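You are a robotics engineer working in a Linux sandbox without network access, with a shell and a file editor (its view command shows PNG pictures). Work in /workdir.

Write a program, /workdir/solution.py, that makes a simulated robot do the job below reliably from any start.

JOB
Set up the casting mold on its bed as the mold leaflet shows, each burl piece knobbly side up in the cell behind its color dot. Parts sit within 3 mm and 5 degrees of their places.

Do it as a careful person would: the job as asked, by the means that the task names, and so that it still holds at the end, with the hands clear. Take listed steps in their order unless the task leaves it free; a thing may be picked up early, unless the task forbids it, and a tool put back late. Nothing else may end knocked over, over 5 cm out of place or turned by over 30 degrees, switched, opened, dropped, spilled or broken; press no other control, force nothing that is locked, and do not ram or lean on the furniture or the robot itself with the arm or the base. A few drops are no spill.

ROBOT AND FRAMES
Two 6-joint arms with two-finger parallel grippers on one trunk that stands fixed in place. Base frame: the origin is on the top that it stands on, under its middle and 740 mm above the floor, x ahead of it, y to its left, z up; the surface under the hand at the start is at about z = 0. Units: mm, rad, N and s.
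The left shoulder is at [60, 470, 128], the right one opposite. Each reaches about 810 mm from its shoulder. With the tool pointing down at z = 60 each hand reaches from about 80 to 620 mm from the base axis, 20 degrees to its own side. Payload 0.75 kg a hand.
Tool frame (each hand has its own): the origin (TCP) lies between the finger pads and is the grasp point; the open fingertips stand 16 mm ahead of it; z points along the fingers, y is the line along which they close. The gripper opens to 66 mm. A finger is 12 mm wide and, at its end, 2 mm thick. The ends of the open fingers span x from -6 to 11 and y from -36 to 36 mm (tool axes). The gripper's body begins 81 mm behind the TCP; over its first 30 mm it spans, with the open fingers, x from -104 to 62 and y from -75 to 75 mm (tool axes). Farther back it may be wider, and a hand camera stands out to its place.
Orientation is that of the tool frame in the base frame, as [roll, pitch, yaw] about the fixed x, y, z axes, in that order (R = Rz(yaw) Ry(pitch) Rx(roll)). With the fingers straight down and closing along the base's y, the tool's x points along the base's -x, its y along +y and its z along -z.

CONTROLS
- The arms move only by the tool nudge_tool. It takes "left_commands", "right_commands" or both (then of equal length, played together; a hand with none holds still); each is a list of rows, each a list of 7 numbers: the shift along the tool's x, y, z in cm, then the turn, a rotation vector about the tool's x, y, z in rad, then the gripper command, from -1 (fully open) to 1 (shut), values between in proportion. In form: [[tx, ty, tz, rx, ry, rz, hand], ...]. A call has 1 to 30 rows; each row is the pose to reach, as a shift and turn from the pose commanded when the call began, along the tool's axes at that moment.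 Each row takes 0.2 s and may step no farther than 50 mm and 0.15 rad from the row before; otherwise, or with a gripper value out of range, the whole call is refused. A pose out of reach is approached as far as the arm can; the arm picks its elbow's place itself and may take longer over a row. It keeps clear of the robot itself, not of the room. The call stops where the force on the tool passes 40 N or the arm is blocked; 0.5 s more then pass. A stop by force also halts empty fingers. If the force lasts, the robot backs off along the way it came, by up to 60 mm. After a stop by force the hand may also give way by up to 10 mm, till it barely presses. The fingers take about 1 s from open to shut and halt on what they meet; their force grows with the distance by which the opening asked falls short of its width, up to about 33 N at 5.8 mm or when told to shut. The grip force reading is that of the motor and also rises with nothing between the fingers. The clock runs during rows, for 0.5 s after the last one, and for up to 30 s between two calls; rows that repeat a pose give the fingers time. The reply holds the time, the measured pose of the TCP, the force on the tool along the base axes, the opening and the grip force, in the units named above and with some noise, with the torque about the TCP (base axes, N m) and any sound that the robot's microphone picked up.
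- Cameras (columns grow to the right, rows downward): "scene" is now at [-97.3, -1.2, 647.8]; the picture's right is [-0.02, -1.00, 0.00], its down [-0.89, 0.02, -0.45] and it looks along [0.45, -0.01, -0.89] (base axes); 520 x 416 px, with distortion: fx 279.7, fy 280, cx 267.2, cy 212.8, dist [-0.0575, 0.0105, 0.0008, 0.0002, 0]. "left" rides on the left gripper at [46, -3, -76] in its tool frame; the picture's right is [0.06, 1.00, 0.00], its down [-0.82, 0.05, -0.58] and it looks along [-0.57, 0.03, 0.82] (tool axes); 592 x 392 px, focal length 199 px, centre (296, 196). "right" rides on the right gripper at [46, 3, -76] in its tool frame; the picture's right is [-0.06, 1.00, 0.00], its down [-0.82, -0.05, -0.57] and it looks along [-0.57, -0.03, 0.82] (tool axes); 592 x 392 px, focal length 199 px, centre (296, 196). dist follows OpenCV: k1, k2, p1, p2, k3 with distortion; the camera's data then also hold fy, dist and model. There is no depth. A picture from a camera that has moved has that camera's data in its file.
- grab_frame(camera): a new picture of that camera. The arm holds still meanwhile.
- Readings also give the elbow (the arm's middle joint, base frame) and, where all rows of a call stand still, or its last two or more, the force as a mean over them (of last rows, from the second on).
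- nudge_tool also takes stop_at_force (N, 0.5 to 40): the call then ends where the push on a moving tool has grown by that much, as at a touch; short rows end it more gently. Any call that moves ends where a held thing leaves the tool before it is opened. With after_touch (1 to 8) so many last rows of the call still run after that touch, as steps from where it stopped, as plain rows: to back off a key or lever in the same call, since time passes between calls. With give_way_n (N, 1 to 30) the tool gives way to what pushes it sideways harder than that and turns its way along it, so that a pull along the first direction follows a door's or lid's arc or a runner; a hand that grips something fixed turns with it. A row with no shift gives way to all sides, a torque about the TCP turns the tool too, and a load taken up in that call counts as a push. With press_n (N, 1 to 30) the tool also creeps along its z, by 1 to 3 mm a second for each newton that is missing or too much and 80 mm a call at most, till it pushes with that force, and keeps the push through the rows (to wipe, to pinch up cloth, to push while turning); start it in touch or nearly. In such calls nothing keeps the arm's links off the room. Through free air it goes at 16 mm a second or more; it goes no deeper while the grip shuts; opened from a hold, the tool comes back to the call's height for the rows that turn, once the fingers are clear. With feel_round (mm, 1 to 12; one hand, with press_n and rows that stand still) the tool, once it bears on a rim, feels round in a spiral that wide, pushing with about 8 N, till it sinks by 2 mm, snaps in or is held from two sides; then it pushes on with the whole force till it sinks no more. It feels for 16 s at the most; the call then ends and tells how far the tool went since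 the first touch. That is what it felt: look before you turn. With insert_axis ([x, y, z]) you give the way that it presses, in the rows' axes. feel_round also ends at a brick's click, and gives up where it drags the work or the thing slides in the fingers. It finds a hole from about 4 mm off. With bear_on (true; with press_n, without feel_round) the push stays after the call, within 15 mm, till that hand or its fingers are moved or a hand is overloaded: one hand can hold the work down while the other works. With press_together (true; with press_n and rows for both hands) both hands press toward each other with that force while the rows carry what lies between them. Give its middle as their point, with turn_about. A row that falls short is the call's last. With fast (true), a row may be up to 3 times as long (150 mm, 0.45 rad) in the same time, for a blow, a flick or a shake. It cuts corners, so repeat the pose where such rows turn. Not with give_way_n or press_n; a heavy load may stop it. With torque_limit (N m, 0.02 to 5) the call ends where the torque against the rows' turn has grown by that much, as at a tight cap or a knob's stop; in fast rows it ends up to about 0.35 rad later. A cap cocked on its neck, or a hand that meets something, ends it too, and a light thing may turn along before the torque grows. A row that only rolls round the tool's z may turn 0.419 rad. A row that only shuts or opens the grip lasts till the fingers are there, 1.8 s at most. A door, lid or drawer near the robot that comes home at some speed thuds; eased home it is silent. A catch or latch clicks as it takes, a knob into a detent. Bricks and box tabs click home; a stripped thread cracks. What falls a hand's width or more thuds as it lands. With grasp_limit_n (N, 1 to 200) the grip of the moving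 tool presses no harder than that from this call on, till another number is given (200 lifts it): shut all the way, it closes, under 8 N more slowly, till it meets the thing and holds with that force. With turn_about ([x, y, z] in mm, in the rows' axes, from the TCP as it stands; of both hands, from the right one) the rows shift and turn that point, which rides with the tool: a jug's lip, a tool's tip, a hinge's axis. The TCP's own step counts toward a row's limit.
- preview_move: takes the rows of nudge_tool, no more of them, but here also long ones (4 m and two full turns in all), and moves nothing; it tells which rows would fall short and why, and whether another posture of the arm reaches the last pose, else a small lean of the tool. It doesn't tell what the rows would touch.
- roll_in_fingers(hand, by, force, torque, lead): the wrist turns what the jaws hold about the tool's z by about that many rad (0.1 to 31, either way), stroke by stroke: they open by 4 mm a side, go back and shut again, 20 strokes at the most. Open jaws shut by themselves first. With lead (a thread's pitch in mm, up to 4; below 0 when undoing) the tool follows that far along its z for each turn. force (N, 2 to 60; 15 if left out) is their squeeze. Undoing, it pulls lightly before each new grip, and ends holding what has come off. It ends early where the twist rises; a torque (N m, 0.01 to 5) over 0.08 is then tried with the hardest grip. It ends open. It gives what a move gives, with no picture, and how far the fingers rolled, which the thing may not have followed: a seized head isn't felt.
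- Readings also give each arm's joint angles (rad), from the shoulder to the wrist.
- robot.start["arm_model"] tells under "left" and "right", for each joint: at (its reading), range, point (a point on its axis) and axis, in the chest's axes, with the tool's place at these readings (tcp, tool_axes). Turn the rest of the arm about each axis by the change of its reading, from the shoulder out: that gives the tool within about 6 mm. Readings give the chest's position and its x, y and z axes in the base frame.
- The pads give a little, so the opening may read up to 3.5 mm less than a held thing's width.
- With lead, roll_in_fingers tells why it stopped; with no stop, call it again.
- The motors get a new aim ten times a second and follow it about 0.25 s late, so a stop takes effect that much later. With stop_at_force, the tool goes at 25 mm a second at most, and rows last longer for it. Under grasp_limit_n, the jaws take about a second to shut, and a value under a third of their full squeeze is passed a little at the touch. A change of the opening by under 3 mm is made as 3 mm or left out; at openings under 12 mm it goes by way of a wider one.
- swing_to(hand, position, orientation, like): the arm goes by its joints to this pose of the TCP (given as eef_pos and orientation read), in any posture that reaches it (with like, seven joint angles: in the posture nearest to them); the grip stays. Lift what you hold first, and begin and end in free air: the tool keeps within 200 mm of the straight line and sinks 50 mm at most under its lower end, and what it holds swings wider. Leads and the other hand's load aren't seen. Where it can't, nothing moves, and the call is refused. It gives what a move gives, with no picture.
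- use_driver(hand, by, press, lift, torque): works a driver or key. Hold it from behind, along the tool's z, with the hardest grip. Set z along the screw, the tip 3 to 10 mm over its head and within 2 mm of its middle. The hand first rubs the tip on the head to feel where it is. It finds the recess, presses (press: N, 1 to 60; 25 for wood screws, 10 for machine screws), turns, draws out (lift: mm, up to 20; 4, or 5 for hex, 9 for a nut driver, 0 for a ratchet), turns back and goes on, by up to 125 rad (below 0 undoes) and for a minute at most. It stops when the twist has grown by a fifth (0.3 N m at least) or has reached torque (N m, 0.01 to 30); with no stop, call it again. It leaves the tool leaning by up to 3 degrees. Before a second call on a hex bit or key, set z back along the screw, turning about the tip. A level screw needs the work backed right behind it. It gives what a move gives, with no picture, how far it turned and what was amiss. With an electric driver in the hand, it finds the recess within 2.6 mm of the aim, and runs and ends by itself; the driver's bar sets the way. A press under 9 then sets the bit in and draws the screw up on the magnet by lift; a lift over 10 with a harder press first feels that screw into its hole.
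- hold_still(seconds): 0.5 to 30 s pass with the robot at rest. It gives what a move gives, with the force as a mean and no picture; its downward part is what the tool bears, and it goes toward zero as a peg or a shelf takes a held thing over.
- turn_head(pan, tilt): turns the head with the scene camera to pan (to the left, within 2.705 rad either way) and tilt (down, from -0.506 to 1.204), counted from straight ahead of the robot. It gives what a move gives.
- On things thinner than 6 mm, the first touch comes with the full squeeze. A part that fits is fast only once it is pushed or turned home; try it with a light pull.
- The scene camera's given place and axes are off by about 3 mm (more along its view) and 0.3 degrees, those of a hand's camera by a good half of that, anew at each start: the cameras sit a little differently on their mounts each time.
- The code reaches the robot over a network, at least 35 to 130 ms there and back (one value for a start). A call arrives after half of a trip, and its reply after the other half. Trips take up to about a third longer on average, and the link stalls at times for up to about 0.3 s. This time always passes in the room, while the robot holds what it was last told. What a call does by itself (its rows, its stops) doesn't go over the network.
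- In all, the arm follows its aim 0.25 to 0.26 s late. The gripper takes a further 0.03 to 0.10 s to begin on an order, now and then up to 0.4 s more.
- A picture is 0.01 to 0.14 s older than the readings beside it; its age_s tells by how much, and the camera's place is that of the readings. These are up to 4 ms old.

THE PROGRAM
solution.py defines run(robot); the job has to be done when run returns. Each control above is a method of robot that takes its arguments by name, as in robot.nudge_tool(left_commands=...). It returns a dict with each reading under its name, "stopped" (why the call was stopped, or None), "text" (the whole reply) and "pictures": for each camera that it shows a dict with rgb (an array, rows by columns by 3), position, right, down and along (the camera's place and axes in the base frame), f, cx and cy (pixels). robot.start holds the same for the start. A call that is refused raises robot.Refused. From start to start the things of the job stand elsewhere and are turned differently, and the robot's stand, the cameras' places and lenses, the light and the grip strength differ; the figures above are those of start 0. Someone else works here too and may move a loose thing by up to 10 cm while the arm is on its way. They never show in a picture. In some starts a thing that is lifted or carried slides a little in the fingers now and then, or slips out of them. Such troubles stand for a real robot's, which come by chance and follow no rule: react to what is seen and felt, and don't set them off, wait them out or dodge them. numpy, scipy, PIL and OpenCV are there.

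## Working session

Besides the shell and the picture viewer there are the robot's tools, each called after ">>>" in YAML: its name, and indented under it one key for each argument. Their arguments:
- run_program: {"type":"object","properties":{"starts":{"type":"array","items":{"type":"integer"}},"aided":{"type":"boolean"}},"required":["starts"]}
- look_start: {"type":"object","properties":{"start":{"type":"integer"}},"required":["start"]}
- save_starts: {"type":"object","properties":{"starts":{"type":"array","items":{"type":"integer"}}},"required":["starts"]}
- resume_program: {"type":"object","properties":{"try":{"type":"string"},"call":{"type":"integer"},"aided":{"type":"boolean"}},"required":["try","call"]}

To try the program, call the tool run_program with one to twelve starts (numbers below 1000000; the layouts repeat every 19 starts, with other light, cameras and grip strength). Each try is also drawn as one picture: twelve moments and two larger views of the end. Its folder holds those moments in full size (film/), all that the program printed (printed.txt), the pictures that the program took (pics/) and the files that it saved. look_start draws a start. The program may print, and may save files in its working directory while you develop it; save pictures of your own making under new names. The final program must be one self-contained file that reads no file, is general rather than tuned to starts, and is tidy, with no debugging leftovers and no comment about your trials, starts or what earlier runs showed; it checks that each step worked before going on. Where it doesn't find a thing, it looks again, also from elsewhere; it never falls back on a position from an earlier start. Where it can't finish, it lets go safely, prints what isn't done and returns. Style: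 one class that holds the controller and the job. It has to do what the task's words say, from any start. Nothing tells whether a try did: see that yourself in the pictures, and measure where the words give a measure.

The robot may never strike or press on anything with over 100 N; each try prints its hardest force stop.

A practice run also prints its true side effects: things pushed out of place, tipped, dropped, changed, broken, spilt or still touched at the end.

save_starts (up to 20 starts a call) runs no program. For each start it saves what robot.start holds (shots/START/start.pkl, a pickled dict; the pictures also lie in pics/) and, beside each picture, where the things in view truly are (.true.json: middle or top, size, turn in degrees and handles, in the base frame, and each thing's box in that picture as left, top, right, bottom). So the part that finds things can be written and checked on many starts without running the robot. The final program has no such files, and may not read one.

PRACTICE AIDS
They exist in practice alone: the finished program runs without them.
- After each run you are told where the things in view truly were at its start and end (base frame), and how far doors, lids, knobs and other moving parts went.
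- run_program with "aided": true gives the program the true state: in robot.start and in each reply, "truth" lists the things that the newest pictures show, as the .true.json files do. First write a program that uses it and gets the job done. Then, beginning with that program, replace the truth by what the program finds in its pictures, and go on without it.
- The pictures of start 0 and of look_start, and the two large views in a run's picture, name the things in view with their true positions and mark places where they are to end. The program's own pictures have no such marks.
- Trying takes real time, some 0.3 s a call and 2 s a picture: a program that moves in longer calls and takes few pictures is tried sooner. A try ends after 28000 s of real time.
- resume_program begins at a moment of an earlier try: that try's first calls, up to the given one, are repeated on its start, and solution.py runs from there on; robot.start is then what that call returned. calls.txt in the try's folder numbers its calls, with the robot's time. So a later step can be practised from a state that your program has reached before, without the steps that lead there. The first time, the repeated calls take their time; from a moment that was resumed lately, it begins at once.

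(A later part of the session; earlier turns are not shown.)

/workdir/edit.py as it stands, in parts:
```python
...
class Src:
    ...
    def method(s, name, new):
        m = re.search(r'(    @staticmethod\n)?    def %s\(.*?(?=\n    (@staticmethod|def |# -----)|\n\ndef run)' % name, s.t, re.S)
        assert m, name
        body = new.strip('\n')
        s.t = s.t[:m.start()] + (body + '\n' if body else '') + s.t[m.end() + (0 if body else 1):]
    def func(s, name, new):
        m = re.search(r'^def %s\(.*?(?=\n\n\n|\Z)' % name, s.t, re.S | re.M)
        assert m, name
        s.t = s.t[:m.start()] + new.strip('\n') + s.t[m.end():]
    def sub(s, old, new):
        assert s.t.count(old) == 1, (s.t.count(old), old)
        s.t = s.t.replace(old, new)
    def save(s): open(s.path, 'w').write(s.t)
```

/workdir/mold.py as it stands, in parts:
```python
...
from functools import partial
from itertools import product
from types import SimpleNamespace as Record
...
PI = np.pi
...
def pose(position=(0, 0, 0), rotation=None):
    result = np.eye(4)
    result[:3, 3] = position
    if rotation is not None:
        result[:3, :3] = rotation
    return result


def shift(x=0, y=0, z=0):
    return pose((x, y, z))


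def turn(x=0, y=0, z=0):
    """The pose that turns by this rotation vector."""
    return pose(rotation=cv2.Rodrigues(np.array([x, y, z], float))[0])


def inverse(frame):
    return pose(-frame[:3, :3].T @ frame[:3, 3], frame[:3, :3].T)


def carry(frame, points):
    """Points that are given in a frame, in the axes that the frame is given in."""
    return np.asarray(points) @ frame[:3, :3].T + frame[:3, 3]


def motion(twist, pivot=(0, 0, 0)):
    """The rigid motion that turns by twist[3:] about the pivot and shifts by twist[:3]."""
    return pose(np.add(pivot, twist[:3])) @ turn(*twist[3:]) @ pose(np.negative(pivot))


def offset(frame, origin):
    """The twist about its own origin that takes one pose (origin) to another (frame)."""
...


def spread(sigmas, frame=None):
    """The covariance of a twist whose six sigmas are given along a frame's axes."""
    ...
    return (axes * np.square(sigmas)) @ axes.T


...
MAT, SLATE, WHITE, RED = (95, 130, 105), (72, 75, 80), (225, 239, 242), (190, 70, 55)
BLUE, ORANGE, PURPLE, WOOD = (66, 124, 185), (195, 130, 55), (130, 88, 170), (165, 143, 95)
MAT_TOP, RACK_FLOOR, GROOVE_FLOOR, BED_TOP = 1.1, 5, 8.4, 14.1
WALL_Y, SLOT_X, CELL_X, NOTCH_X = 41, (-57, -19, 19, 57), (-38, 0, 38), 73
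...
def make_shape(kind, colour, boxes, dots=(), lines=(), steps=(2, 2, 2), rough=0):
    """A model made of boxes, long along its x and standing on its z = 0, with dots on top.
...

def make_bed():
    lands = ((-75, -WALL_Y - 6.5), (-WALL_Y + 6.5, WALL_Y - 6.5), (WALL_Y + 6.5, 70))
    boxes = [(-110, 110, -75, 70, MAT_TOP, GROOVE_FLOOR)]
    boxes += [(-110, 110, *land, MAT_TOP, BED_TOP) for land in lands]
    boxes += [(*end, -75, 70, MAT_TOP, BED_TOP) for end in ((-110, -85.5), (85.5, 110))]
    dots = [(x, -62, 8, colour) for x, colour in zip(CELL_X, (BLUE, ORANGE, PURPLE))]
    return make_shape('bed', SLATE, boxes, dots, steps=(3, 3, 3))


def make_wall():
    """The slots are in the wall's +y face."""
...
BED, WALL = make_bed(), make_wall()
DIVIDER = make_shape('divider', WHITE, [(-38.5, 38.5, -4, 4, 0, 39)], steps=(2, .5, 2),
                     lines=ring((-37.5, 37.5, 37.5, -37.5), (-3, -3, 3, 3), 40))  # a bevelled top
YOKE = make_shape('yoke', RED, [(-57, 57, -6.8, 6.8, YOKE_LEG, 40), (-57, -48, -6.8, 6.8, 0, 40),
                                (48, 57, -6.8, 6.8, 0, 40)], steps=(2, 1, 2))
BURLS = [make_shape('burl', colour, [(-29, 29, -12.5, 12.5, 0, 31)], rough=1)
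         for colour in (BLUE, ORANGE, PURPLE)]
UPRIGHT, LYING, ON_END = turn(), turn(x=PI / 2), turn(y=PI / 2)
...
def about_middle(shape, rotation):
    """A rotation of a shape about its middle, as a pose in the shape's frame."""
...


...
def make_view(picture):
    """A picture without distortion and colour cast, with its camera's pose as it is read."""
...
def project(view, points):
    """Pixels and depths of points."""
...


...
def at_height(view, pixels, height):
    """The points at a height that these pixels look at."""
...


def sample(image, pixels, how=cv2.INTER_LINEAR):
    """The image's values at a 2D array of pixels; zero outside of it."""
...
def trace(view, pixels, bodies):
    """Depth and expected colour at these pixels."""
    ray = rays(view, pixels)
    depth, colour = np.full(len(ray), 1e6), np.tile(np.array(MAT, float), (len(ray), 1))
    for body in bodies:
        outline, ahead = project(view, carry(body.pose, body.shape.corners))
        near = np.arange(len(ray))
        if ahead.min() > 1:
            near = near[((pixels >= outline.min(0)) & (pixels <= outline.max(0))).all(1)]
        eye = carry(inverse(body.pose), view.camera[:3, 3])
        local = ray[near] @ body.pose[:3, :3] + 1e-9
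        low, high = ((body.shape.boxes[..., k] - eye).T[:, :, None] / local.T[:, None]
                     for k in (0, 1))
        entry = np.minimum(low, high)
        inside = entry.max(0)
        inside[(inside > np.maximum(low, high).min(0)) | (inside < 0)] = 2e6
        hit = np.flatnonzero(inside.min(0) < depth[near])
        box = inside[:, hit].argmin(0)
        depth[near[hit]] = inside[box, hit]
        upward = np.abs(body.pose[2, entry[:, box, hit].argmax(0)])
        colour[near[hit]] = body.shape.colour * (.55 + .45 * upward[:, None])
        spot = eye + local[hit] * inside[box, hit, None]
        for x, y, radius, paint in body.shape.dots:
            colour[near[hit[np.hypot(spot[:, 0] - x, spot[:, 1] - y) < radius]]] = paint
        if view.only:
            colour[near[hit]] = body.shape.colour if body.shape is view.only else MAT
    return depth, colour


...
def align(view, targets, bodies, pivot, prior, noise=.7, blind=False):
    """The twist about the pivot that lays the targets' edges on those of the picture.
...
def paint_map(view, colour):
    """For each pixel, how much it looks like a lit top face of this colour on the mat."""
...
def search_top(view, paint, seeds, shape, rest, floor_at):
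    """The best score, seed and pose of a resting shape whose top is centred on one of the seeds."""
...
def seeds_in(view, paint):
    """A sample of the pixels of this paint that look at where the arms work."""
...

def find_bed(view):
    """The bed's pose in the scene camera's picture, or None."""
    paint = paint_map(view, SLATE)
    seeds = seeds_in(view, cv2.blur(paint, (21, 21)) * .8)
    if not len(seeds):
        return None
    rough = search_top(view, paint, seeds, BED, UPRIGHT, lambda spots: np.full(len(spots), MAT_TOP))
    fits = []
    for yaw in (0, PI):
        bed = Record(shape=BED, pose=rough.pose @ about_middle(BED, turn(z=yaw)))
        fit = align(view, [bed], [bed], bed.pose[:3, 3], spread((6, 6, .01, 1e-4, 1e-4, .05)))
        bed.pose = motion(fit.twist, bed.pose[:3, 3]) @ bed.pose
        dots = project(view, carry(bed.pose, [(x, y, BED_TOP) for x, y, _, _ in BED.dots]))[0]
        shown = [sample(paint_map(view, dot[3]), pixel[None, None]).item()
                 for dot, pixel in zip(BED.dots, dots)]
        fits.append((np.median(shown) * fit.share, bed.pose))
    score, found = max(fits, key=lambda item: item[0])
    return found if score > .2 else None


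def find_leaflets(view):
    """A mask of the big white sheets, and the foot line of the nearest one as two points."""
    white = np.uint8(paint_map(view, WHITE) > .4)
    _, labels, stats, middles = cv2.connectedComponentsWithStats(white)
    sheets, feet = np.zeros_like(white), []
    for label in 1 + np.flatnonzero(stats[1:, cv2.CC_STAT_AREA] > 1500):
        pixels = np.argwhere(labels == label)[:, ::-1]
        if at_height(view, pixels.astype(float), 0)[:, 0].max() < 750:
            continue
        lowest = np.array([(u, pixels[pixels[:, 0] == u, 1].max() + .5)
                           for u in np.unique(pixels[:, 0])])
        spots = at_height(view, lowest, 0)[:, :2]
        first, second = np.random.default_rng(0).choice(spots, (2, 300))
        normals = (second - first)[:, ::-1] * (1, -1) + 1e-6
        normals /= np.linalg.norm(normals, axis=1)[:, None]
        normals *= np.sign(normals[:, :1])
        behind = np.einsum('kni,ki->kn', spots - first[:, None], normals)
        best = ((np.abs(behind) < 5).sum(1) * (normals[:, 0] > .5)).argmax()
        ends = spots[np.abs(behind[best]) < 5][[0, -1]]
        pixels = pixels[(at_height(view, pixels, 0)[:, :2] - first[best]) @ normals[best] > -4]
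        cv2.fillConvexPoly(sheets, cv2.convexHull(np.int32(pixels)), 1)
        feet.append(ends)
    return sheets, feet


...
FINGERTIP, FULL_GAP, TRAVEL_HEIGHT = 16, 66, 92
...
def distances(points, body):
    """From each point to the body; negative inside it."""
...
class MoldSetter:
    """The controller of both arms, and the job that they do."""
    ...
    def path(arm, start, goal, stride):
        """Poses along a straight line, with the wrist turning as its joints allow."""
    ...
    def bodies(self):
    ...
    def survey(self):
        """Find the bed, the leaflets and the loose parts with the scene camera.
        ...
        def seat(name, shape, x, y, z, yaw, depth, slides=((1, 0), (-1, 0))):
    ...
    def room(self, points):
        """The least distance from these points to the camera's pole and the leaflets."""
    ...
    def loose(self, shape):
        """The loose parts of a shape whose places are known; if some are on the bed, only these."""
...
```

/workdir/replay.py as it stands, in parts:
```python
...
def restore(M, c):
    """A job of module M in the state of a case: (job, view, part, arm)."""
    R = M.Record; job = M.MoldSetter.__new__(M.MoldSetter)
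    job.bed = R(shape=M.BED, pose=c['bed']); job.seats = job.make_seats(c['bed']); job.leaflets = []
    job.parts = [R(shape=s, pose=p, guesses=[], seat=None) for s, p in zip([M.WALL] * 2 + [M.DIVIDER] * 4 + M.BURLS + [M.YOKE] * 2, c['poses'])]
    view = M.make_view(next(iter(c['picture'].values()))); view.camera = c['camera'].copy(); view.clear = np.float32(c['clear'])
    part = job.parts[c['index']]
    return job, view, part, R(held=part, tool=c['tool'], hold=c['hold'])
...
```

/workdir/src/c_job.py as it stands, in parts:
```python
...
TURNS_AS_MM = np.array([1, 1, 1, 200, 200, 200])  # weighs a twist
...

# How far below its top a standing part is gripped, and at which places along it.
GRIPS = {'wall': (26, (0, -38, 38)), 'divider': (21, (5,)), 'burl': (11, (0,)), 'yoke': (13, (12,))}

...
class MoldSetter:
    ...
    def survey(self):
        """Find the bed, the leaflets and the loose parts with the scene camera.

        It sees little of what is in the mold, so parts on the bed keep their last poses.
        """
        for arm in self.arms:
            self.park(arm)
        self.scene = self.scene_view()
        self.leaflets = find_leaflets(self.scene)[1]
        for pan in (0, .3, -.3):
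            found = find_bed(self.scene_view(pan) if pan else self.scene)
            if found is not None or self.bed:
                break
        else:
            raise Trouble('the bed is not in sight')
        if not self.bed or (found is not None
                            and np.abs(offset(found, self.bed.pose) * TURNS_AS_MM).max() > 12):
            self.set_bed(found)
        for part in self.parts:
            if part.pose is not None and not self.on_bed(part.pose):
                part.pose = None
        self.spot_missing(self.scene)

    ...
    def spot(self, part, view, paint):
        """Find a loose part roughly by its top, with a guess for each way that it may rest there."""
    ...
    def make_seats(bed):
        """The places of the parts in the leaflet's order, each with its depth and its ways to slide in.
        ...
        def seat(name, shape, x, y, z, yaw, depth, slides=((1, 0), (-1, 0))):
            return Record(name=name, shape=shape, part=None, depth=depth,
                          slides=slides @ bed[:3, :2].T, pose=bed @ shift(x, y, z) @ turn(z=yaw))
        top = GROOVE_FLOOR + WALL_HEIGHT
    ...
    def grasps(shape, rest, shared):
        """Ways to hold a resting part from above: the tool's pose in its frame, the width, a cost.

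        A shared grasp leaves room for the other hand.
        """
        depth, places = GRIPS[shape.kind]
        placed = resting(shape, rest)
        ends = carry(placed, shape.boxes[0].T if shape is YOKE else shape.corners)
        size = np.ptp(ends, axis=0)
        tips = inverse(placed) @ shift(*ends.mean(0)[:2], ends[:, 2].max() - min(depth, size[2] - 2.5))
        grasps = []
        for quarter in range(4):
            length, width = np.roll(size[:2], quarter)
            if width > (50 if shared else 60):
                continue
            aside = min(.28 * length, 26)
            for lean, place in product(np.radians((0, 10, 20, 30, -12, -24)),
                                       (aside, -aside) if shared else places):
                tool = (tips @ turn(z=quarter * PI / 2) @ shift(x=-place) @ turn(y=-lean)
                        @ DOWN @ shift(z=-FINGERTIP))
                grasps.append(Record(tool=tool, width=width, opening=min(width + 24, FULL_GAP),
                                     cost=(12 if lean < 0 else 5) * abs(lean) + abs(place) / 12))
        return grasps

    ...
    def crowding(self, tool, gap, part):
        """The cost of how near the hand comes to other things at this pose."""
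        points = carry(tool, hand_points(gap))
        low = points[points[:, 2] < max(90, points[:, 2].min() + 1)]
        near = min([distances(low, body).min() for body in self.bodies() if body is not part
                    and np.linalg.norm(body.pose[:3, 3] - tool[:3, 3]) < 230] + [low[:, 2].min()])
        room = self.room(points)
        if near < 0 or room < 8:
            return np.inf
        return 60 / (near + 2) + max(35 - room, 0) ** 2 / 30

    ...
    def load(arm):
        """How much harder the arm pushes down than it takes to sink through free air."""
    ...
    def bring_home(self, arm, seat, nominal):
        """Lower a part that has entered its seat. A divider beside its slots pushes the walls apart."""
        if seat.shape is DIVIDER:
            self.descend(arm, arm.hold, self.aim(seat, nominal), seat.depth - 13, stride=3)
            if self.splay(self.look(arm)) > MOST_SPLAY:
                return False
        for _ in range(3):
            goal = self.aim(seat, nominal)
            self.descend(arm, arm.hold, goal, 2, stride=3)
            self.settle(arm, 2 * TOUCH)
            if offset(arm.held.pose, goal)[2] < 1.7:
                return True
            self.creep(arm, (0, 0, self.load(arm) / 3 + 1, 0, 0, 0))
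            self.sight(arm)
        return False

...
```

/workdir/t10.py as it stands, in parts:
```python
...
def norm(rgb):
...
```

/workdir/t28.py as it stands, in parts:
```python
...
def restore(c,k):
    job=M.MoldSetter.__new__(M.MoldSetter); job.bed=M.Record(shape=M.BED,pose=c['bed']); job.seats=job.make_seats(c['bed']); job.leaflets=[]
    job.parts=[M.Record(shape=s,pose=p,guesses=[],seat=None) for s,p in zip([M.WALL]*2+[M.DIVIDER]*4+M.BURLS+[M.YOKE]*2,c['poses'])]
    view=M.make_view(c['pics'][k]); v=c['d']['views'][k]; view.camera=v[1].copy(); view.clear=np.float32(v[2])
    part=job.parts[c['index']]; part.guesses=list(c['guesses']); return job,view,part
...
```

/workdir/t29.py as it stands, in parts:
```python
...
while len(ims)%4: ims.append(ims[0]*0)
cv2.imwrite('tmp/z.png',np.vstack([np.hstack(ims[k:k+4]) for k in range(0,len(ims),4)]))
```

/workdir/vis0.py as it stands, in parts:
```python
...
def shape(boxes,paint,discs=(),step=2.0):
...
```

```bash
cd /workdir && awk -F'[][ ]' '$2>=320 && $2<=346' runs/024_start32/dbg.txt | cut -c1-150; echo; awk -F'[][ ]' '$2>=813 && $2<=832' runs/024_start32/dbg.txt | grep -v descend | cut -c1-150; ls runs/024_start32/dbg | sed -n 30,50p | tr '\n' ' '
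```

```text
[320 523s]     creep 0.6 0.0 -1.8 -0.9 0.0 0.0 -> -0.9 -0.4 26.1 0.1 -0.1 0.1 load -3.6
[320 523s] FEEL divider 3 (0, 0) True
[320 523s]    descend (27.299999999999997,) {'stride': 3}
[321 523s]   cal right True 339/437 [-0.37 -0.13 -0.28 -0.01 -0.08  0.  ]
[321 523s]   SPLAY 0.0 ['158/233', '158/233', '0/0', '0/0']
[321 523s]    descend (2,) {'stride': 3}
[322 525s]     creep 0.5 0.2 -3.0 0.0 0.0 0.0 -> -0.3 -0.1 24.4 0.0 -0.0 0.1 load -0.1
[323 527s]     creep 0.2 0.0 -3.0 0.0 0.0 0.0 -> 0.9 -0.1 22.1 0.0 -0.0 -0.2 load 0.2
[324 528s]     creep -0.6 0.0 -3.0 0.0 0.0 0.0 -> 1.0 -0.3 18.6 0.0 -0.0 -0.0 load 0.3
[325 530s]     creep -0.7 0.0 -3.0 0.0 0.0 0.0 -> 0.8 -0.2 16.8 0.0 -0.0 -0.2 load 0.8
[326 531s]     creep -0.5 0.0 -3.0 0.0 0.0 0.0 -> 0.7 -0.0 13.5 0.1 -0.0 -0.2 load 0.5
[327 533s]     creep -0.5 0.0 -3.0 0.0 0.0 0.2 -> 0.6 -0.2 10.5 0.1 -0.0 -0.2 load 0.2
[328 535s]     creep -0.5 0.0 -3.0 0.0 0.0 0.2 -> 0.5 -0.3 8.3 -0.0 -0.0 -0.0 load -0.6
[329 536s]     creep -0.4 0.0 -3.0 0.0 0.0 0.0 -> 0.1 -0.1 5.3 0.1 -0.0 0.1 load 0.1
[330 538s]     creep 0.0 0.0 -3.0 0.0 0.0 0.0 -> -0.1 -0.4 2.0 -0.0 -0.1 0.1 load 1.0
[331 539s]     creep 0.0 0.0 -1.0 0.0 0.0 0.0 -> -0.1 -0.3 2.0 0.0 -0.3 0.1 load 3.1
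[332 541s]     creep 0.0 0.0 -1.0 0.0 0.0 0.0 -> 0.0 0.0 1.9 0.1 -0.3 -0.1 load 3.9
[333 542s]     creep 0.0 0.0 -1.0 0.0 0.0 0.0 -> 0.2 0.2 1.9 0.2 -0.3 0.0 load 7.4
[334 544s]     creep 0.0 0.0 3.5 0.0 0.0 0.0 -> 0.2 0.2 1.9 0.2 -0.3 0.0 load 0.7
[335 544s]   cal right True 277/360 [-0.28 -0.15  0.22 -0.04 -0.07  0.04]
[335 544s]   held divider ['139/200', '141/200'] change [ 0.2 -0.3 -0.2] 
[335 544s]    descend (2,) {'stride': 3}
[336 546s]     creep 0.0 0.0 -1.0 0.0 0.0 0.0 -> 0.1 0.5 1.8 0.2 -0.4 0.0 load 1.3
[337 547s]     creep 0.0 0.0 -1.0 0.0 0.0 0.0 -> 0.1 0.5 1.8 0.2 -0.4 0.0 load 3.2
[338 549s]     creep 0.0 0.0 -1.0 0.0 0.0 0.0 -> 0.1 0.5 1.8 0.2 -0.4 0.0 load 5.4
[339 550s]     creep 0.0 0.0 2.8 0.0 0.0 0.0 -> 0.1 0.5 1.8 0.2 -0.4 0.0 load 1.1
[340 550s]   cal right True 282/358 [-0.06  0.06  0.02 -0.01 -0.01 -0.  ]
[340 550s]   held divider ['139/200', '138/200'] change [ 0.1 -0.1  0.1] 
[340 550s]    descend (2,) {'stride': 3}
[341 552s]     creep 0.0 0.0 -1.0 0.0 0.0 0.0 -> 0.1 0.4 1.8 0.2 -0.4 0.1 load 2.0
[342 554s]     creep 0.0 0.0 -1.0 0.0 0.0 0.0 -> 0.1 0.4 1.8 0.2 -0.4 0.1 load 3.9
[343 555s]     creep 0.0 0.0 -1.0 0.0 0.0 0.0 -> 0.1 0.5 1.8 0.3 -0.4 0.1 load 5.9
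[344 557s]     creep 0.0 0.0 3.0 0.0 0.0 0.0 -> 0.1 0.5 1.8 0.3 -0.4 0.1 load 0.7
[345 557s]   cal right True 282/358 [-0.01  0.03  0.03  0.02 -0.01  0.  ]
[345 557s]   held divider ['135/200', '136/200'] change [ 0.1 -0.1  0.1] 
[345 557s] withdraw
[346 559s]     creep 0.0 0.0 3.0 0.0 0.0 0.0 -> -0.1 -0.2 1.8 0.1 -0.3 0.2 load -4.1

[813 1269s]     creep 0.0 0.2 -1.8 -0.8 0.0 0.0 -> 1.2 -0.5 26.7 -0.1 0.1 -0.3 load -4.6
[813 1269s] FEEL divider 3 (0.4, 1.5) True
[814 1269s]   cal right True 310/437 [-0.44 -0.05  0.08  0.03 -0.09 -0.02]
[814 1269s]   SPLAY 0.0 ['163/230', '164/230', '0/0', '0/0']
[815 1270s]     creep -1.0 0.4 -3.0 0.0 0.0 0.2 -> 1.8 -0.7 23.3 -0.0 0.0 -0.3 load -0.6
[816 1272s]     creep -1.2 0.5 -3.0 0.0 0.0 0.2 -> 1.9 0.0 22.2 0.0 0.0 -0.3 load 0.6
[817 1274s]     creep -1.3 0.0 -3.0 0.0 0.0 0.2 -> 1.1 -0.3 18.7 0.0 0.0 -0.2 load 0.4
[818 1275s]     creep -0.8 0.0 -3.0 0.0 0.0 0.2 -> 1.2 0.1 17.2 0.2 -0.0 -0.3 load 0.4
[819 1277s]     creep -0.8 0.0 -3.0 0.0 0.0 0.2 -> 0.5 -0.4 13.8 0.1 -0.1 -0.0 load 0.4
[820 1278s]     creep -0.4 0.3 -3.0 0.0 0.0 0.0 -> -0.5 -0.7 9.6 -0.0 -0.1 0.2 load -0.6
[821 1280s]     creep 0.4 0.5 -3.0 0.0 0.0 0.0 -> -0.1 -0.1 7.3 -0.0 -0.1 0.2 load -0.7
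[822 1281s]     creep 0.0 0.0 -3.0 0.0 0.0 -0.1 -> -0.3 0.1 4.3 0.0 -0.1 0.2 load 0.8
[823 1283s]     creep 0.2 0.0 -2.3 0.0 0.0 -0.1 -> -0.1 0.7 2.7 0.1 -0.1 0.2 load 0.4
[824 1284s]     creep 0.0 -0.5 -0.7 0.0 0.0 -0.1 -> -0.2 0.4 1.4 -0.0 -0.1 0.1 load -1.0
[825 1286s]     creep 0.0 0.0 -1.0 0.0 0.0 0.0 -> -0.2 0.5 1.4 0.0 -0.1 -0.0 load 1.2
[826 1288s]     creep 0.0 0.0 -1.0 0.0 0.0 0.0 -> -0.2 0.5 1.4 0.0 -0.1 -0.0 load 4.5
[827 1289s]     creep 0.0 0.0 -1.0 0.0 0.0 0.0 -> -0.1 0.6 1.4 0.0 -0.1 -0.0 load 4.0
[828 1291s]     creep 0.0 0.0 -1.0 0.0 0.0 0.0 -> -0.1 0.6 1.4 0.0 -0.1 -0.0 load 6.2
0186_id.jpg 0186_right.jpg 0205_right.jpg 0213_right.jpg 0244_right.jpg 0265_right.jpg 0265_seat.jpg 0268_id.jpg 0268_right.jpg 0270_id.jpg 0270_right.jpg 0287_right.jpg 0294_right.jpg 0321_right.jpg 0335_right.jpg 0340_right.jpg 0345_right.jpg 0369_right.jpg 0378_right.jpg 0399_right.jpg 0412_right.jpg 
```

```bash
cd /workdir && cat > t39.py <<'E'
"""estimated height over the seat at the hardest push before each release"""
import glob,re,sys,numpy as np
R={}
for f in sorted(sum((glob.glob(f'runs/{p}*/dbg.txt') for p in sys.argv[1:]),[])):
    z=None;name=None
    for l in open(f):
        if 'FEEL' in l and l.strip().endswith('True'): name=l.split('FEEL')[1].split(); name=name[0] if name[0]=='divider' else name[1]; z=None
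        elif name and 'creep' in l:
            a=[float(x) for x in l.split('creep')[1].split('->')[0].split()]; b=[float(x) for x in l.split('->')[1].split()[:6]]
            if a[2]==-1 and a[0]==0: z=b[2]
        elif name and ('SEATED' in l or 'withdraw' in l):
            R.setdefault((name,'SEATED' in l),[]).append(z); name=None
for k,v in sorted(R.items()): print(k,len(v),sorted(x for x in v if x is not None))
E
python t39.py 02
```

```text
('divider', False) 7 [1.8, 1.9, 1.9, 2.0, 2.1, 2.1]
('divider', True) 72 [-1.1, -0.5, -0.3, -0.3, -0.2, -0.2, -0.2, -0.2, -0.2, -0.1, -0.1, -0.1, -0.1, -0.1, -0.0, -0.0, -0.0, 0.0, 0.0, 0.1, 0.1, 0.1, 0.2, 0.2, 0.2, 0.2, 0.2, 0.2, 0.3, 0.3, 0.3, 0.3, 0.3, 0.3, 0.3, 0.3, 0.3, 0.3, 0.4, 0.4, 0.5, 0.5, 0.5, 0.5, 0.5, 0.5, 0.5, 0.6, 0.6, 0.6, 0.7, 0.7, 0.7, 0.8, 0.8, 0.8, 0.9, 0.9, 0.9, 1.0, 1.0, 1.0, 1.0, 1.1, 1.1, 1.1, 1.2, 1.4, 1.4, 1.6, 1.6, 1.6]
('wall', True) 36 [-1.0, -0.9, -0.9, -0.8, -0.7, -0.7, -0.5, -0.3, -0.3, -0.2, -0.2, -0.1, -0.0, 0.1, 0.1, 0.2, 0.2, 0.2, 0.4, 0.8, 1.0, 1.5, 1.6]
('yoke', True) 31 [-1.2, -0.4, -0.2, -0.0, 0.2, 0.2, 0.3, 0.3, 0.4, 0.4, 0.6, 0.9, 0.9, 1.1, 1.2, 1.3]
```

```bash
cd /workdir && ls shots/13 shots/13/pics; python - <<'E'
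import json,glob
d=json.load(open(glob.glob('shots/13/pics/*scene*.true.json')[0]))
L=d if isinstance(d,list) else d.get('things',d)
for t in L:
    if 'leaflet' in t['name'] or 'yoke' in t['name'] or 'holder' in t['name']: print(t)
E
ls runs | sed 's/_start/ /' | awk '$1>=17{print $2%19}' | sort -n | uniq | tr '\n' ' '; cat t27.py | head -30
```

```text
shots/13:
pics
start.pkl

shots/13/pics:
000_left.json
000_left.png
000_left.true.json
000_right.json
000_right.png
000_right.true.json
000_scene.json
000_scene.png
000_scene.true.json
{'name': 'red clamp yoke', 'centre': [486.0, 335.0, 20.0], 'size': [14.0, 114.0, 40.0], 'yaw': -47.0, 'tilt': 0, 'foot_top_z': [0.0, 40.0], 'box': [136, 115, 166, 148]}
{'name': 'red clamp yoke', 'centre': [387.0, 104.0, 20.0], 'size': [14.0, 114.0, 40.0], 'yaw': -18.0, 'tilt': 0, 'foot_top_z': [0.0, 40.0], 'box': [206, 146, 249, 169]}
{'name': 'mold leaflet', 'centre': [555.0, 48.0, 133.0], 'size': [420.0, 193.0, 265.0], 'yaw': -89.0, 'tilt': 0, 'foot_top_z': [0.0, 265.0], 'box': [159, 18, 334, 143]}
{'name': 'divider holder', 'centre': [111.0, -185.0, 8.0], 'size': [170.0, 60.0, 15.0], 'yaw': -73.0, 'tilt': 0, 'foot_top_z': [0.0, 15.0], 'box': [307, 236, 375, 279]}
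0 1 2 3 4 5 6 7 8 9 10 11 12 13 14 15 16 17 18 """scene spotting on the 19 starts (all upright) and on the falls"""
import sys, pickle, json, glob, numpy as np, cv2, mold as M
cv2.setNumThreads(1)
class R:
    def __init__(s,pic): s.pic=pic
    def turn_head(s,**k): pass
    def grab_frame(s,camera): return {'pictures':{'scene':s.pic}}
def job(pic):
    j=M.MoldSetter.__new__(M.MoldSetter); j.robot=R(pic); j.arms=[]; j.bed=None; j.decoys=[]; j.seats=[]
    j.parts=[M.Record(shape=sh,pose=None,guesses=[],seat=None,troubles=0) for sh in [M.WALL]*2+[M.DIVIDER]*4+M.BURLS+[M.YOKE]*2]; return j
def show(j,truth):
    out=[]
    for p in j.parts:
        if p.pose is None: out.append(p.shape.kind[0]+':none'); continue
        m=M.carry(p.pose,p.shape.middle)
        c=[t for t in truth if p.shape.kind in t['name'] and 'holder' not in t['name'] and 'centre' in t]
        t=min(c,key=lambda t:np.linalg.norm(np.array(t['centre'])[:2]-m[:2])); d=np.linalg.norm(np.array(t['centre'])[:2]-m[:2])
        up=p.pose[2,2]>.7
        out.append(f"{p.shape.kind[0]}{d:.0f}"+('' if up and t['tilt']==0 else f"[{'U' if up else 'L'}/{t['tilt']}]"))
    return ' '.join(out)
if __name__=='__main__':
  for run in sys.argv[1:]:
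    st,log=pickle.load(open(f'runs/{run}/log.pkl','rb'))
    sc=[r for n,k,r in log if n=='grab_frame' and k['camera']=='scene']
    for r in (sc[1::2] if run.startswith('021') else sc[:1]):
        j=job(r['pictures']['scene']); j.survey(); print(run, show(j,r['truth']))
```

```bash
cd /workdir && cat > t40.py <<'E'
"""plan feasibility: each layout as surveyed, then with one part moved at random"""
import sys, pickle, glob, os, numpy as np, cv2, mold as M, t27
from mold import *
def scenes():
    if os.path.exists('tmp/scenes.pkl'): return pickle.load(open('tmp/scenes.pkl','rb'))
    S={}
    for d in sorted(glob.glob('runs/0[12]*_start*'),reverse=True):
        k=int(d.split('start')[1])%19
        if k in S or not os.path.exists(d+'/log.pkl') or d[5:8]=='021': continue
        st,log=pickle.load(open(d+'/log.pkl','rb'))
        S[k]=({a:b for a,b in st.items() if a!='pictures'},[r for n,kw,r in log if n=='grab_frame' and kw['camera']=='scene'][0]['pictures']['scene'])
    pickle.dump(S,open('tmp/scenes.pkl','wb')); return S
def make(st,pic):
    r=t27.R(pic); r.start=st; j=MoldSetter(r)
    for a in j.arms: a.parked=True
    j.survey(); return j
def course(j,rng=None):
    out=[]; moved=set()
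    for _ in range(30):
        empty=[s for s in j.seats if s.part is None]
        if not empty: break
        seats=[s for s in empty if s.shape is empty[0].shape]; shape=seats[0].shape
        plan=j.plan(j.loose(shape),seats); part=plan.part
        if rng is not None and id(part) not in moved and shape is not DIVIDER:
            moved.add(id(part)); others=[b for b in j.bodies() if b is not part]
            for _ in range(200):
                a=rng.uniform(0,2*PI); p=shift(*rng.uniform(50,100)*np.array([np.cos(a),np.sin(a)]))@part.pose@turn(z=rng.uniform(-.5,.5))
                pts=carry(p,shape.points[::3])
                if min(distances(pts,b).min() for b in others)>15 and j.room(pts)>15 and p[0,3]>60 and abs(p[1,3])<440: part.pose=p; break
            plan=j.plan([part],seats)
        if not np.isfinite(plan.cost):
            out.append('NOWAY-%s(%d,%d room %d)'%(shape.kind,*part.pose[:2,3],j.room(carry(part.pose,shape.corners)))); plan.seat=seats[0]; plan.goal=seats[0].pose
        else: out.append('%s%s%.0f'%(shape.kind[0],'' if plan.seat else '>',plan.cost))
        part.pose=plan.goal
        if plan.seat: plan.seat.part,part.seat=part,plan.seat
    return out
if __name__=='__main__':
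    S=scenes(); N=int(sys.argv[2])
    for k in sorted(S)[int(sys.argv[1])::2]:
        j=make(*S[k]); P=[p.pose for p in j.parts]; print(k,*course(j),flush=True)
        for n in range(N):
            for p,q in zip(j.parts,P): p.pose,p.seat=q,None
            for s in j.seats: s.part=None
            bad=[x for x in course(j,np.random.default_rng(100*k+n)) if 'NOWAY' in x]
            if bad: print('   moved',*bad,flush=True)
E
python -c "import t40; print(sorted(t40.scenes()))"; export OPENBLAS_NUM_THREADS=1; time (python t40.py 0 5 > tmp/a.txt & python t40.py 1 5 > tmp/b.txt; wait); cat tmp/a.txt tmp/b.txt
```

```text
[0, 1, 2, 3, 4, 5, 6, 7, 8, 9, 10, 11, 12, 13, 14, 15, 16, 17, 18]
1 w8 w19 d8 d11 d19 d27 b45 b33 b23 y15 y>32 y15
3 w6 w9 d13 d18 d50 d>23 d7 b>35 b20 b52 b51 y16 y26
5 w7 w21 d8 d9 d16 d29 b38 b29 b20 y15 y33
7 w7 w25 d8 d6 d11 d15 b28 b25 b26 y17 y>37 y15
   moved NOWAY-yoke(469,164 room 39)
9 w6 w9 d13 d17 d21 d45 b>35 b19 b53 b37 y19 y26
11 w10 w13 d8 d9 d13 d15 b20 b24 b19 y21 y21
   moved NOWAY-yoke(402,68 room 46)
13 w6 w8 d11 d18 d32 d>24 d7 b>37 b20 b42 b30 y19 NOWAY-yoke(493,345 room 33)
   moved NOWAY-yoke(442,285 room 56)
15 w7 w9 d12 d21 d48 d>23 d7 b>35 b20 b47 b48 y15 y28
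   moved NOWAY-wall(102,8 room 93)
   moved NOWAY-wall(92,32 room 88)
17 w8 w21 d8 d8 d10 d10 b20 b32 b>40 b19 y25 y31Traceback (most recent call last):
  File "/workdir/t40.py", line 40, in <module>
    j=make(*S[k]); P=[p.pose for p in j.parts]; print(k,*course(j),flush=True)
  File "/workdir/t40.py", line 16, in make
    j.survey(); return j
    ~~~~~~~~^^
  File "/workdir/mold.py", line 823, in survey
    raise Trouble('the bed is not in sight')
mold.Trouble: the bed is not in sight

real	3m30.818s
user	3m29.606s
sys	0m3.483s
```

```bash
cd /workdir && cat > t41.py <<'E'
import pickle,glob,numpy as np,cv2,mold as M,sys
from mold import *
def scores(view):
    paint = paint_map(view, SLATE); seeds = seeds_in(view, cv2.blur(paint, (21, 21)) * .8)
    if not len(seeds): return 'no seeds'
    rough = search_top(view, paint, seeds, BED, UPRIGHT, lambda spots: np.full(len(spots), MAT_TOP)); out=[]
    for yaw in (0, PI):
        bed = Record(shape=BED, pose=rough.pose @ about_middle(BED, turn(z=yaw)))
        fit = align(view, [bed], [bed], bed.pose[:3, 3], spread((6, 6, .01, 1e-4, 1e-4, .05)))
        bed.pose = motion(fit.twist, bed.pose[:3, 3]) @ bed.pose
        dots = project(view, carry(bed.pose, [(x, y, BED_TOP) for x, y, _, _ in BED.dots]))[0]
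        shown = [sample(paint_map(view, dot[3]), pixel[None, None]).item() for dot, pixel in zip(BED.dots, dots)]
        out.append('%.2f %s'%(fit.share,np.round(shown,2)))
    return '%d seeds rough %.2f %s'%(len(seeds),rough.score,rough.pose[:2,3].round()),out
for d in sorted(glob.glob('runs/02[034]_start*')):
    st,log=pickle.load(open(d+'/log.pkl','rb'))
    sc=[(i,r) for i,(n,kw,r) in enumerate(log[:12]) if n=='grab_frame' and kw['camera']=='scene']
    v=make_view(sc[0][1]['pictures']['scene']); print(d[5:],len(sc),scores(v))
    if d.endswith('024_start19'): cv2.imwrite('tmp/z.png',cv2.resize(np.hstack([sc[0][1]['pictures']['scene']['rgb'][...,::-1],np.uint8(paint_map(v,SLATE)*255)[...,None].repeat(3,2)]),None,fx=1.3,fy=1.3))
E
python t41.py
```

```text
020_start0 1 ('1200 seeds rough 0.42 [310.  25.]', ['0.64 [0. 0. 0.]', '0.81 [0.98 0.91 0.99]'])
020_start12 1 ('1200 seeds rough 0.61 [298. -55.]', ['0.59 [0. 0. 0.]', '0.88 [0.99 0.99 0.96]'])
020_start13 1 ('1200 seeds rough 0.65 [249.  48.]', ['0.65 [0. 0. 0.]', '0.96 [1.   0.99 1.  ]'])
020_start14 1 ('1200 seeds rough 0.64 [254. -54.]', ['0.52 [0. 0. 0.]', '0.84 [1.   0.99 1.  ]'])
020_start15 1 ('1200 seeds rough 0.63 [304.  48.]', ['0.70 [0. 0. 0.]', '0.96 [0.99 0.96 0.99]'])
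020_start16 1 ('1200 seeds rough 0.63 [302.  48.]', ['0.64 [0. 0. 0.]', '0.90 [0.95 0.81 0.98]'])
023_start17 1 ('1200 seeds rough 0.57 [ 309. -106.]', ['0.71 [0. 0. 0.]', '0.96 [0.99 0.81 0.99]'])
023_start18 1 ('1200 seeds rough 0.53 [254.  45.]', ['0.53 [0. 0. 0.]', '0.85 [0.94 0.49 0.98]'])
023_start2 1 ('1200 seeds rough 0.58 [304.  45.]', ['0.69 [0. 0. 0.]', '0.96 [0.99 0.94 0.99]'])
023_start3 1 ('1200 seeds rough 0.63 [305.  57.]', ['0.61 [0. 0. 0.]', '0.87 [0.98 0.88 0.99]'])
024_start19 2 ('1200 seeds rough 0.41 [-31. -21.]', ['0.07 [0. 0. 0.]', '0.07 [0. 0. 0.]'])
024_start22 1 ('1200 seeds rough 0.58 [306.  48.]', ['0.59 [0. 0. 0.]', '0.86 [0.93 0.48 0.98]'])
024_start25 1 ('1200 seeds rough 0.56 [256.  -2.]', ['0.65 [0. 0. 0.]', '0.96 [1. 1. 1.]'])
024_start28 1 ('1200 seeds rough 0.65 [301.  49.]', ['0.73 [0. 0. 0.]', '0.97 [0.99 0.97 0.96]'])
024_start32 1 ('1200 seeds rough 0.43 [277.  54.]', ['0.62 [0. 0. 0.]', '0.89 [0.98 0.67 0.99]'])
024_start33 1 ('1200 seeds rough 0.62 [255. -57.]', ['0.57 [0. 0. 0.]', '0.88 [1. 1. 1.]'])
```

View /workdir/tmp/z.png

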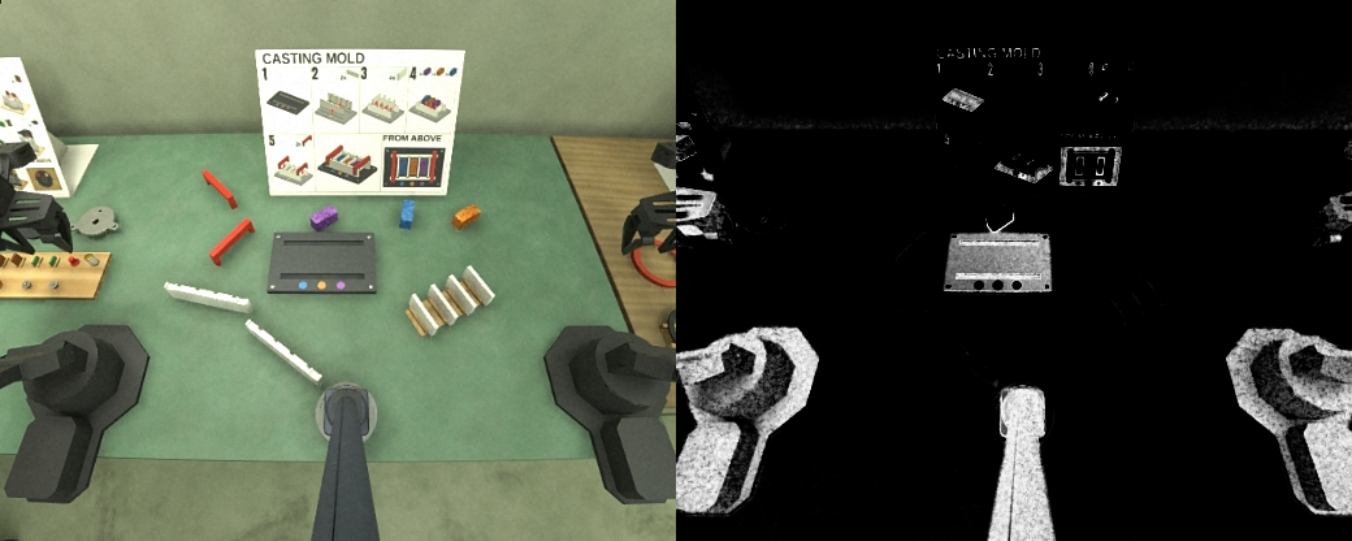

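```bash
cd /workdir && grep -n "BED\b\|BED\.\|BURLS" src/*.py | cut -c1-150; grep -n "burls = \[seat" -A6 src/c_job.py
```

```text
src/a_vision.py:145:BED, WALL = make_bed(), make_wall()
src/a_vision.py:150:BURLS = [make_shape('burl', colour, [(-29, 29, -12.5, 12.5, 0, 31)], rough=1)
src/a_vision.py:463:    rough = search_top(view, paint, seeds, BED, UPRIGHT, lambda spots: np.full(len(spots), MAT_TOP))
src/a_vision.py:466:        bed = Record(shape=BED, pose=rough.pose @ about_middle(BED, turn(z=yaw)))
src/a_vision.py:469:        dots = project(view, carry(bed.pose, [(x, y, BED_TOP) for x, y, _, _ in BED.dots]))[0]
src/a_vision.py:471:                 for dot, pixel in zip(BED.dots, dots)]
src/c_job.py:46:                      for shape in [WALL] * 2 + [DIVIDER] * 4 + BURLS + [YOKE] * 2]
src/c_job.py:212:        local = np.abs(carry(inverse(self.bed.pose), spots) - BED.middle)
src/c_job.py:213:        return np.where((local[:, :2] < BED.size[:2] / 2).all(1), BED_TOP, 0)
src/c_job.py:252:        self.bed, self.seats = Record(shape=BED, pose=found), seats
src/c_job.py:261:        for x, y, radius, _ in BED.dots:
src/c_job.py:310:                 for name, shape, x in zip(('blue', 'orange', 'purple'), BURLS, CELL_X)]
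309:        burls = [seat(f'{name} burl piece', shape, x, 0, BED_TOP, PI / 2, top - BED_TOP, [(0, 0)])
310-                 for name, shape, x in zip(('blue', 'orange', 'purple'), BURLS, CELL_X)]
311-        yokes = [seat(f'{name} yoke', YOKE, x, 0, notch - YOKE_LEG, PI / 2, top - notch)
312-                 for name, x in (('left', -NOTCH_X), ('right', NOTCH_X))]
313-        return walls + dividers + burls + yokes
314-
315-    def look(self, arm):
```

```bash
cd /workdir && python - <<'E'
from edit import Src
v=Src('src/a_vision.py')
v.sub("from itertools import product","from itertools import permutations, product")
v.sub("BLUE, ORANGE, PURPLE, WOOD = (66, 124, 185), (195, 130, 55), (130, 88, 170), (165, 143, 95)",
      "WOOD = (165, 143, 95)\nDYES = {'blue': (66, 124, 185), 'orange': (195, 130, 55), 'purple': (130, 88, 170)}")
v.sub('''def make_bed():
    lands''','''def make_bed(dyes):
    """The bed with dots of these dyes, from left to right."""
    lands''')
v.sub("dots = [(x, -62, 8, colour) for x, colour in zip(CELL_X, (BLUE, ORANGE, PURPLE))]","dots = [(x, -62, 8, dye) for x, dye in zip(CELL_X, dyes)]")
v.sub("BED, WALL = make_bed(), make_wall()","BED, WALL = make_bed(DYES), make_wall()")
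v.sub('''BURLS = [make_shape('burl', colour, [(-29, 29, -12.5, 12.5, 0, 31)], rough=1)
         for colour in (BLUE, ORANGE, PURPLE)]''','''BURLS = {dye: make_shape('burl', colour, [(-29, 29, -12.5, 12.5, 0, 31)], rough=1)
         for dye, colour in DYES.items()}''')
v.sub('''        for x, y, radius, paint in body.shape.dots:
            colour[near[hit[np.hypot(spot[:, 0] - x, spot[:, 1] - y) < radius]]] = paint''','''        for x, y, radius, dye in body.shape.dots:
            colour[near[hit[np.hypot(spot[:, 0] - x, spot[:, 1] - y) < radius]]] = DYES[dye]''')
v.func('find_bed','''
def find_bed(view):
    """The bed in the scene camera's picture, with its pose and the order of its dots, or None."""
    paint = np.minimum(1.7 * paint_map(view, SLATE), 1)
    seeds = seeds_in(view, cv2.blur(paint, (21, 21)) * .7)
    seeds = seeds[at_height(view, seeds, BED_TOP)[:, 0] > 120]
    if not len(seeds):
        return None
    rough = search_top(view, paint, seeds, BED, UPRIGHT, lambda spots: np.full(len(spots), MAT_TOP))
    choices = []
    for yaw in (0, PI):
        bed = Record(shape=BED, pose=rough.pose @ about_middle(BED, turn(z=yaw)))
        fit = align(view, [bed], [bed], bed.pose[:3, 3], spread((6, 6, .01, 1e-4, 1e-4, .05)))
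        found = motion(fit.twist, bed.pose[:3, 3]) @ bed.pose
        dots = project(view, carry(found, [(x, y, BED_TOP) for x, y, _, _ in BED.dots]))[0]
        shown = {dye: sample(paint_map(view, colour), dots[None])[0] for dye, colour in DYES.items()}
        choices += [(np.mean([shown[dye][k] for k, dye in enumerate(dyes)]) * fit.share, found, dyes)
                    for dyes in permutations(DYES)]
    score, found, dyes = max(choices, key=lambda choice: choice[0])
    return Record(shape=make_bed(dyes), pose=found) if score > .3 else None
''')
v.sub('''        pixels = pixels[(at_height(view, pixels, 0)[:, :2] - first[best]) @ normals[best] > -4]
        cv2.fillConvexPoly(sheets, cv2.convexHull(np.int32(pixels)), 1)
        feet.append(ends)''','''        pixels = pixels[(at_height(view, pixels, 0)[:, :2] - first[best]) @ normals[best] > -4]
        if len(pixels) and np.linalg.norm(ends[1] - ends[0]) > 1:
            cv2.fillConvexPoly(sheets, cv2.convexHull(np.int32(pixels)), 1)
            feet.append(ends)''')
v.save()
j=Src('src/c_job.py')
j.sub("for shape in [WALL] * 2 + [DIVIDER] * 4 + BURLS + [YOKE] * 2]","for shape in (WALL, WALL, *[DIVIDER] * 4, *BURLS.values(), YOKE, YOKE)]")
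j.sub('''            if found is not None or self.bed:
                break''','''            if found or self.bed:
                break''')
j.sub('''        if not self.bed or (found is not None
                            and np.abs(offset(found, self.bed.pose) * TURNS_AS_MM).max() > 12):''',
'''        if not self.bed or found and np.abs(offset(found.pose, self.bed.pose) * TURNS_AS_MM).max() > 12:''')
j.method('set_bed','''
    def set_bed(self, bed):
        """Begin anew with the bed where it is now; what is seated on it has moved along."""
        seats = self.make_seats(bed)
        for old, new in zip(self.seats, seats):
            if old.part:
                old.part.pose = bed.pose @ inverse(self.bed.pose) @ old.part.pose
                new.part, old.part.seat = old.part, new
        self.bed, self.seats = bed, seats
        for arm in self.arms:
            arm.learnt = False
''')
j.sub("slides=slides @ bed[:3, :2].T, pose=bed @ shift(x, y, z) @ turn(z=yaw))","slides=slides @ bed.pose[:3, :2].T,\n                          pose=bed.pose @ shift(x, y, z) @ turn(z=yaw))")
j.sub('''        burls = [seat(f'{name} burl piece', shape, x, 0, BED_TOP, PI / 2, top - BED_TOP, [(0, 0)])
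                 for name, shape, x in zip(('blue', 'orange', 'purple'), BURLS, CELL_X)]''',
'''        burls = [seat(f'{dye} burl piece', BURLS[dye], x, 0, BED_TOP, PI / 2, top - BED_TOP, [(0, 0)])
                 for x, _, _, dye in bed.shape.dots]''')
j.sub("if offset(arm.held.pose, goal)[2] < 1.7:","if offset(arm.held.pose, goal)[2] < min(seat.depth / 2, 4):")
j.sub('''# How far below its top a standing part is gripped, and at which places along it.
GRIPS = {'wall': (26, (0, -38, 38)), 'divider': (21, (5,)), 'burl': (11, (0,)), 'yoke': (13, (12,))}''',
'''# How far below its top a standing part is gripped, and at which places along it, the best first.
GRIPS = {'wall': (26, (0, -38, 38, -68, 68)), 'divider': (21, (5,)), 'burl': (11, (0,)),
         'yoke': (13, (12, -14, 38, -38))}
GRIP_LEANS = np.radians((0, 10, 20, 30, 42, -12, -24, -38))''')
j.sub('''            for lean, place in product(np.radians((0, 10, 20, 30, -12, -24)),
                                       (aside, -aside) if shared else places):''','''            for lean, place in product(GRIP_LEANS, (aside, -aside) if shared else places):''')
j.sub('''                grasps.append(Record(tool=tool, width=width, opening=min(width + 24, FULL_GAP),
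                                     cost=(12 if lean < 0 else 5) * abs(lean) + abs(place) / 12))''',
'''                cost = ((12 if lean < 0 else 5) * abs(lean) + 200 * max(abs(lean) - .53, 0)
                        + (0 if shared else abs(place - places[0]) ** 3 / 8000))
                grasps.append(Record(tool=tool, width=width, opening=min(width + 24, FULL_GAP), cost=cost))''')
j.sub('''        if near < 0 or room < 8:
            return np.inf
        return 60 / (near + 2) + max(35 - room, 0) ** 2 / 30''','''        if near < 0 or room < 0:
            return np.inf
        return 60 / (near + 2) + max(35 - room, 0) ** 2 / 30 + 10 * max(8 - room, 0)''')
j.save()
E
sed -i 's/job.bed = R(shape=M.BED, pose=c\[.bed.\]); job.seats = job.make_seats(c\[.bed.\])/job.bed = R(shape=M.BED, pose=c["bed"]); job.seats = job.make_seats(job.bed)/; s/ + M.BURLS + / + list(M.BURLS.values()) + /' replay.py
sed -i "s/job.make_seats(c\['bed'\])/job.make_seats(job.bed)/; s/+M.BURLS+/+list(M.BURLS.values())+/" t28.py t27.py
./build.sh; cat > t41.py <<'E'
import pickle,glob,numpy as np,cv2,mold as M,sys,json
from mold import *
_s=M.search_top
def st(*a):
    global R; R=_s(*a); return R
M.search_top=st
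for d in sorted(glob.glob('runs/0[12]*_start*')):
    try: s,log=pickle.load(open(d+'/log.pkl','rb'))
    except Exception: continue
    sc=[(i,r) for i,(n,kw,r) in enumerate(log) if n=='grab_frame' and kw['camera']=='scene']
    out=[];b0=None
    for i,r in sc[:1]+sc[1:][-3:]:
        v=make_view(r['pictures']['scene']); b=find_bed(v); b0=b0 or b
        out.append('%d:none'%i if not b else '%d:%.2f r%.0f d%.0f %s'%(i,R.score,np.linalg.norm((R.pose-b.pose)[:2,3]),np.abs(offset(b.pose,b0.pose)*TURNS_AS_MM).max(),''.join(x[3][0] for x in b.shape.dots)))
    print(d[5:],' | '.join(out))
E
python t41.py
```

```text
1662 mold.py
010_start1 3:0.88 r3 d0 bop | 188:0.43 r7 d0 bop | 208:0.44 r9 d0 bop | 229:0.47 r1 d0 bop
010_start4 3:0.92 r8 d0 bop | 206:0.55 r12 d0 bop | 357:0.66 r3 d0 bop | 574:noneTraceback (most recent call last):
  File "/workdir/t41.py", line 10, in <module>
    sc=[(i,r) for i,(n,kw,r) in enumerate(log) if n=='grab_frame' and kw['camera']=='scene']
                    ^^^^^^^^
ValueError: too many values to unpack (expected 3)
```

```bash
cd /workdir && sed -i "s#runs/0\[12\]\*_start\*#runs/0[12][0-9]_start*#; s#    try: s,log=#    if d[5:8]<'017': continue\n    try: s,log=#" t41.py && python t41.py 2>&1 | cut -c1-150
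```

```text
017_start1 3:0.90 r6 d0 bop | 846:none | 916:none | 918:none
017_start4 3:0.90 r5 d0 bop
017_start5 3:0.90 r8 d0 bop
017_start7 3:0.81 r1 d0 bop
018_start10 3:0.90 r6 d0 bop
018_start11 3:0.83 r9 d0 bop
018_start8 3:0.90 r6 d0 bop
018_start9 3:0.88 r9 d0 bop | 59:0.80 r8 d0 bop | 160:none
019_start8 3:0.90 r6 d0 bop
020_start0 3:0.74 r5 d0 bop
020_start12 3:0.84 r5 d0 bop | 935:none | 937:none | 939:none
020_start13 3:0.81 r6 d0 bop | 666:0.52 r5 d0 bop | 1329:none | 1597:none
020_start14 3:0.91 r8 d0 bop | 847:none | 1004:none | 1088:none
020_start15 3:0.86 r11 d0 bop | 317:none
020_start16 3:0.88 r4 d0 bop
021_start10 3:0.85 r4 d0 bop | 206:0.79 r13 d0 bop | 238:0.88 r9 d0 bop | 266:0.87 r8 d0 bop
021_start16 3:0.87 r8 d0 bop | 315:0.84 r10 d0 bop | 345:0.87 r10 d0 bop | 374:0.86 r11 d0 bop
021_start8 3:0.90 r6 d0 bop | 330:0.87 r7 d0 bop | 359:0.88 r9 d0 bop | 389:0.85 r11 d0 bop
022_start10 3:0.85 r4 d0 bop | 736:none | 763:none | 970:none
022_start8 3:0.90 r6 d0 bop | 291:none | 739:none | 941:none
023_start17 3:0.89 r6 d0 bop | 597:none
023_start18 3:0.80 r5 d0 bop
023_start2 3:0.87 r9 d0 bop | 807:none
023_start3 3:0.88 r8 d0 bop | 754:none | 759:none | 761:none
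024_start19 3:0.68 r13 d0 bop | 5:0.75 r7 d1 bop
024_start22 3:0.83 r10 d0 bop
024_start25 3:0.72 r15 d0 bop | 600:none
024_start28 3:0.77 r12 d0 bop
024_start32 3:0.69 r3 d0 bop | 1364:none
024_start33 3:0.89 r7 d0 bop | 65:none
```

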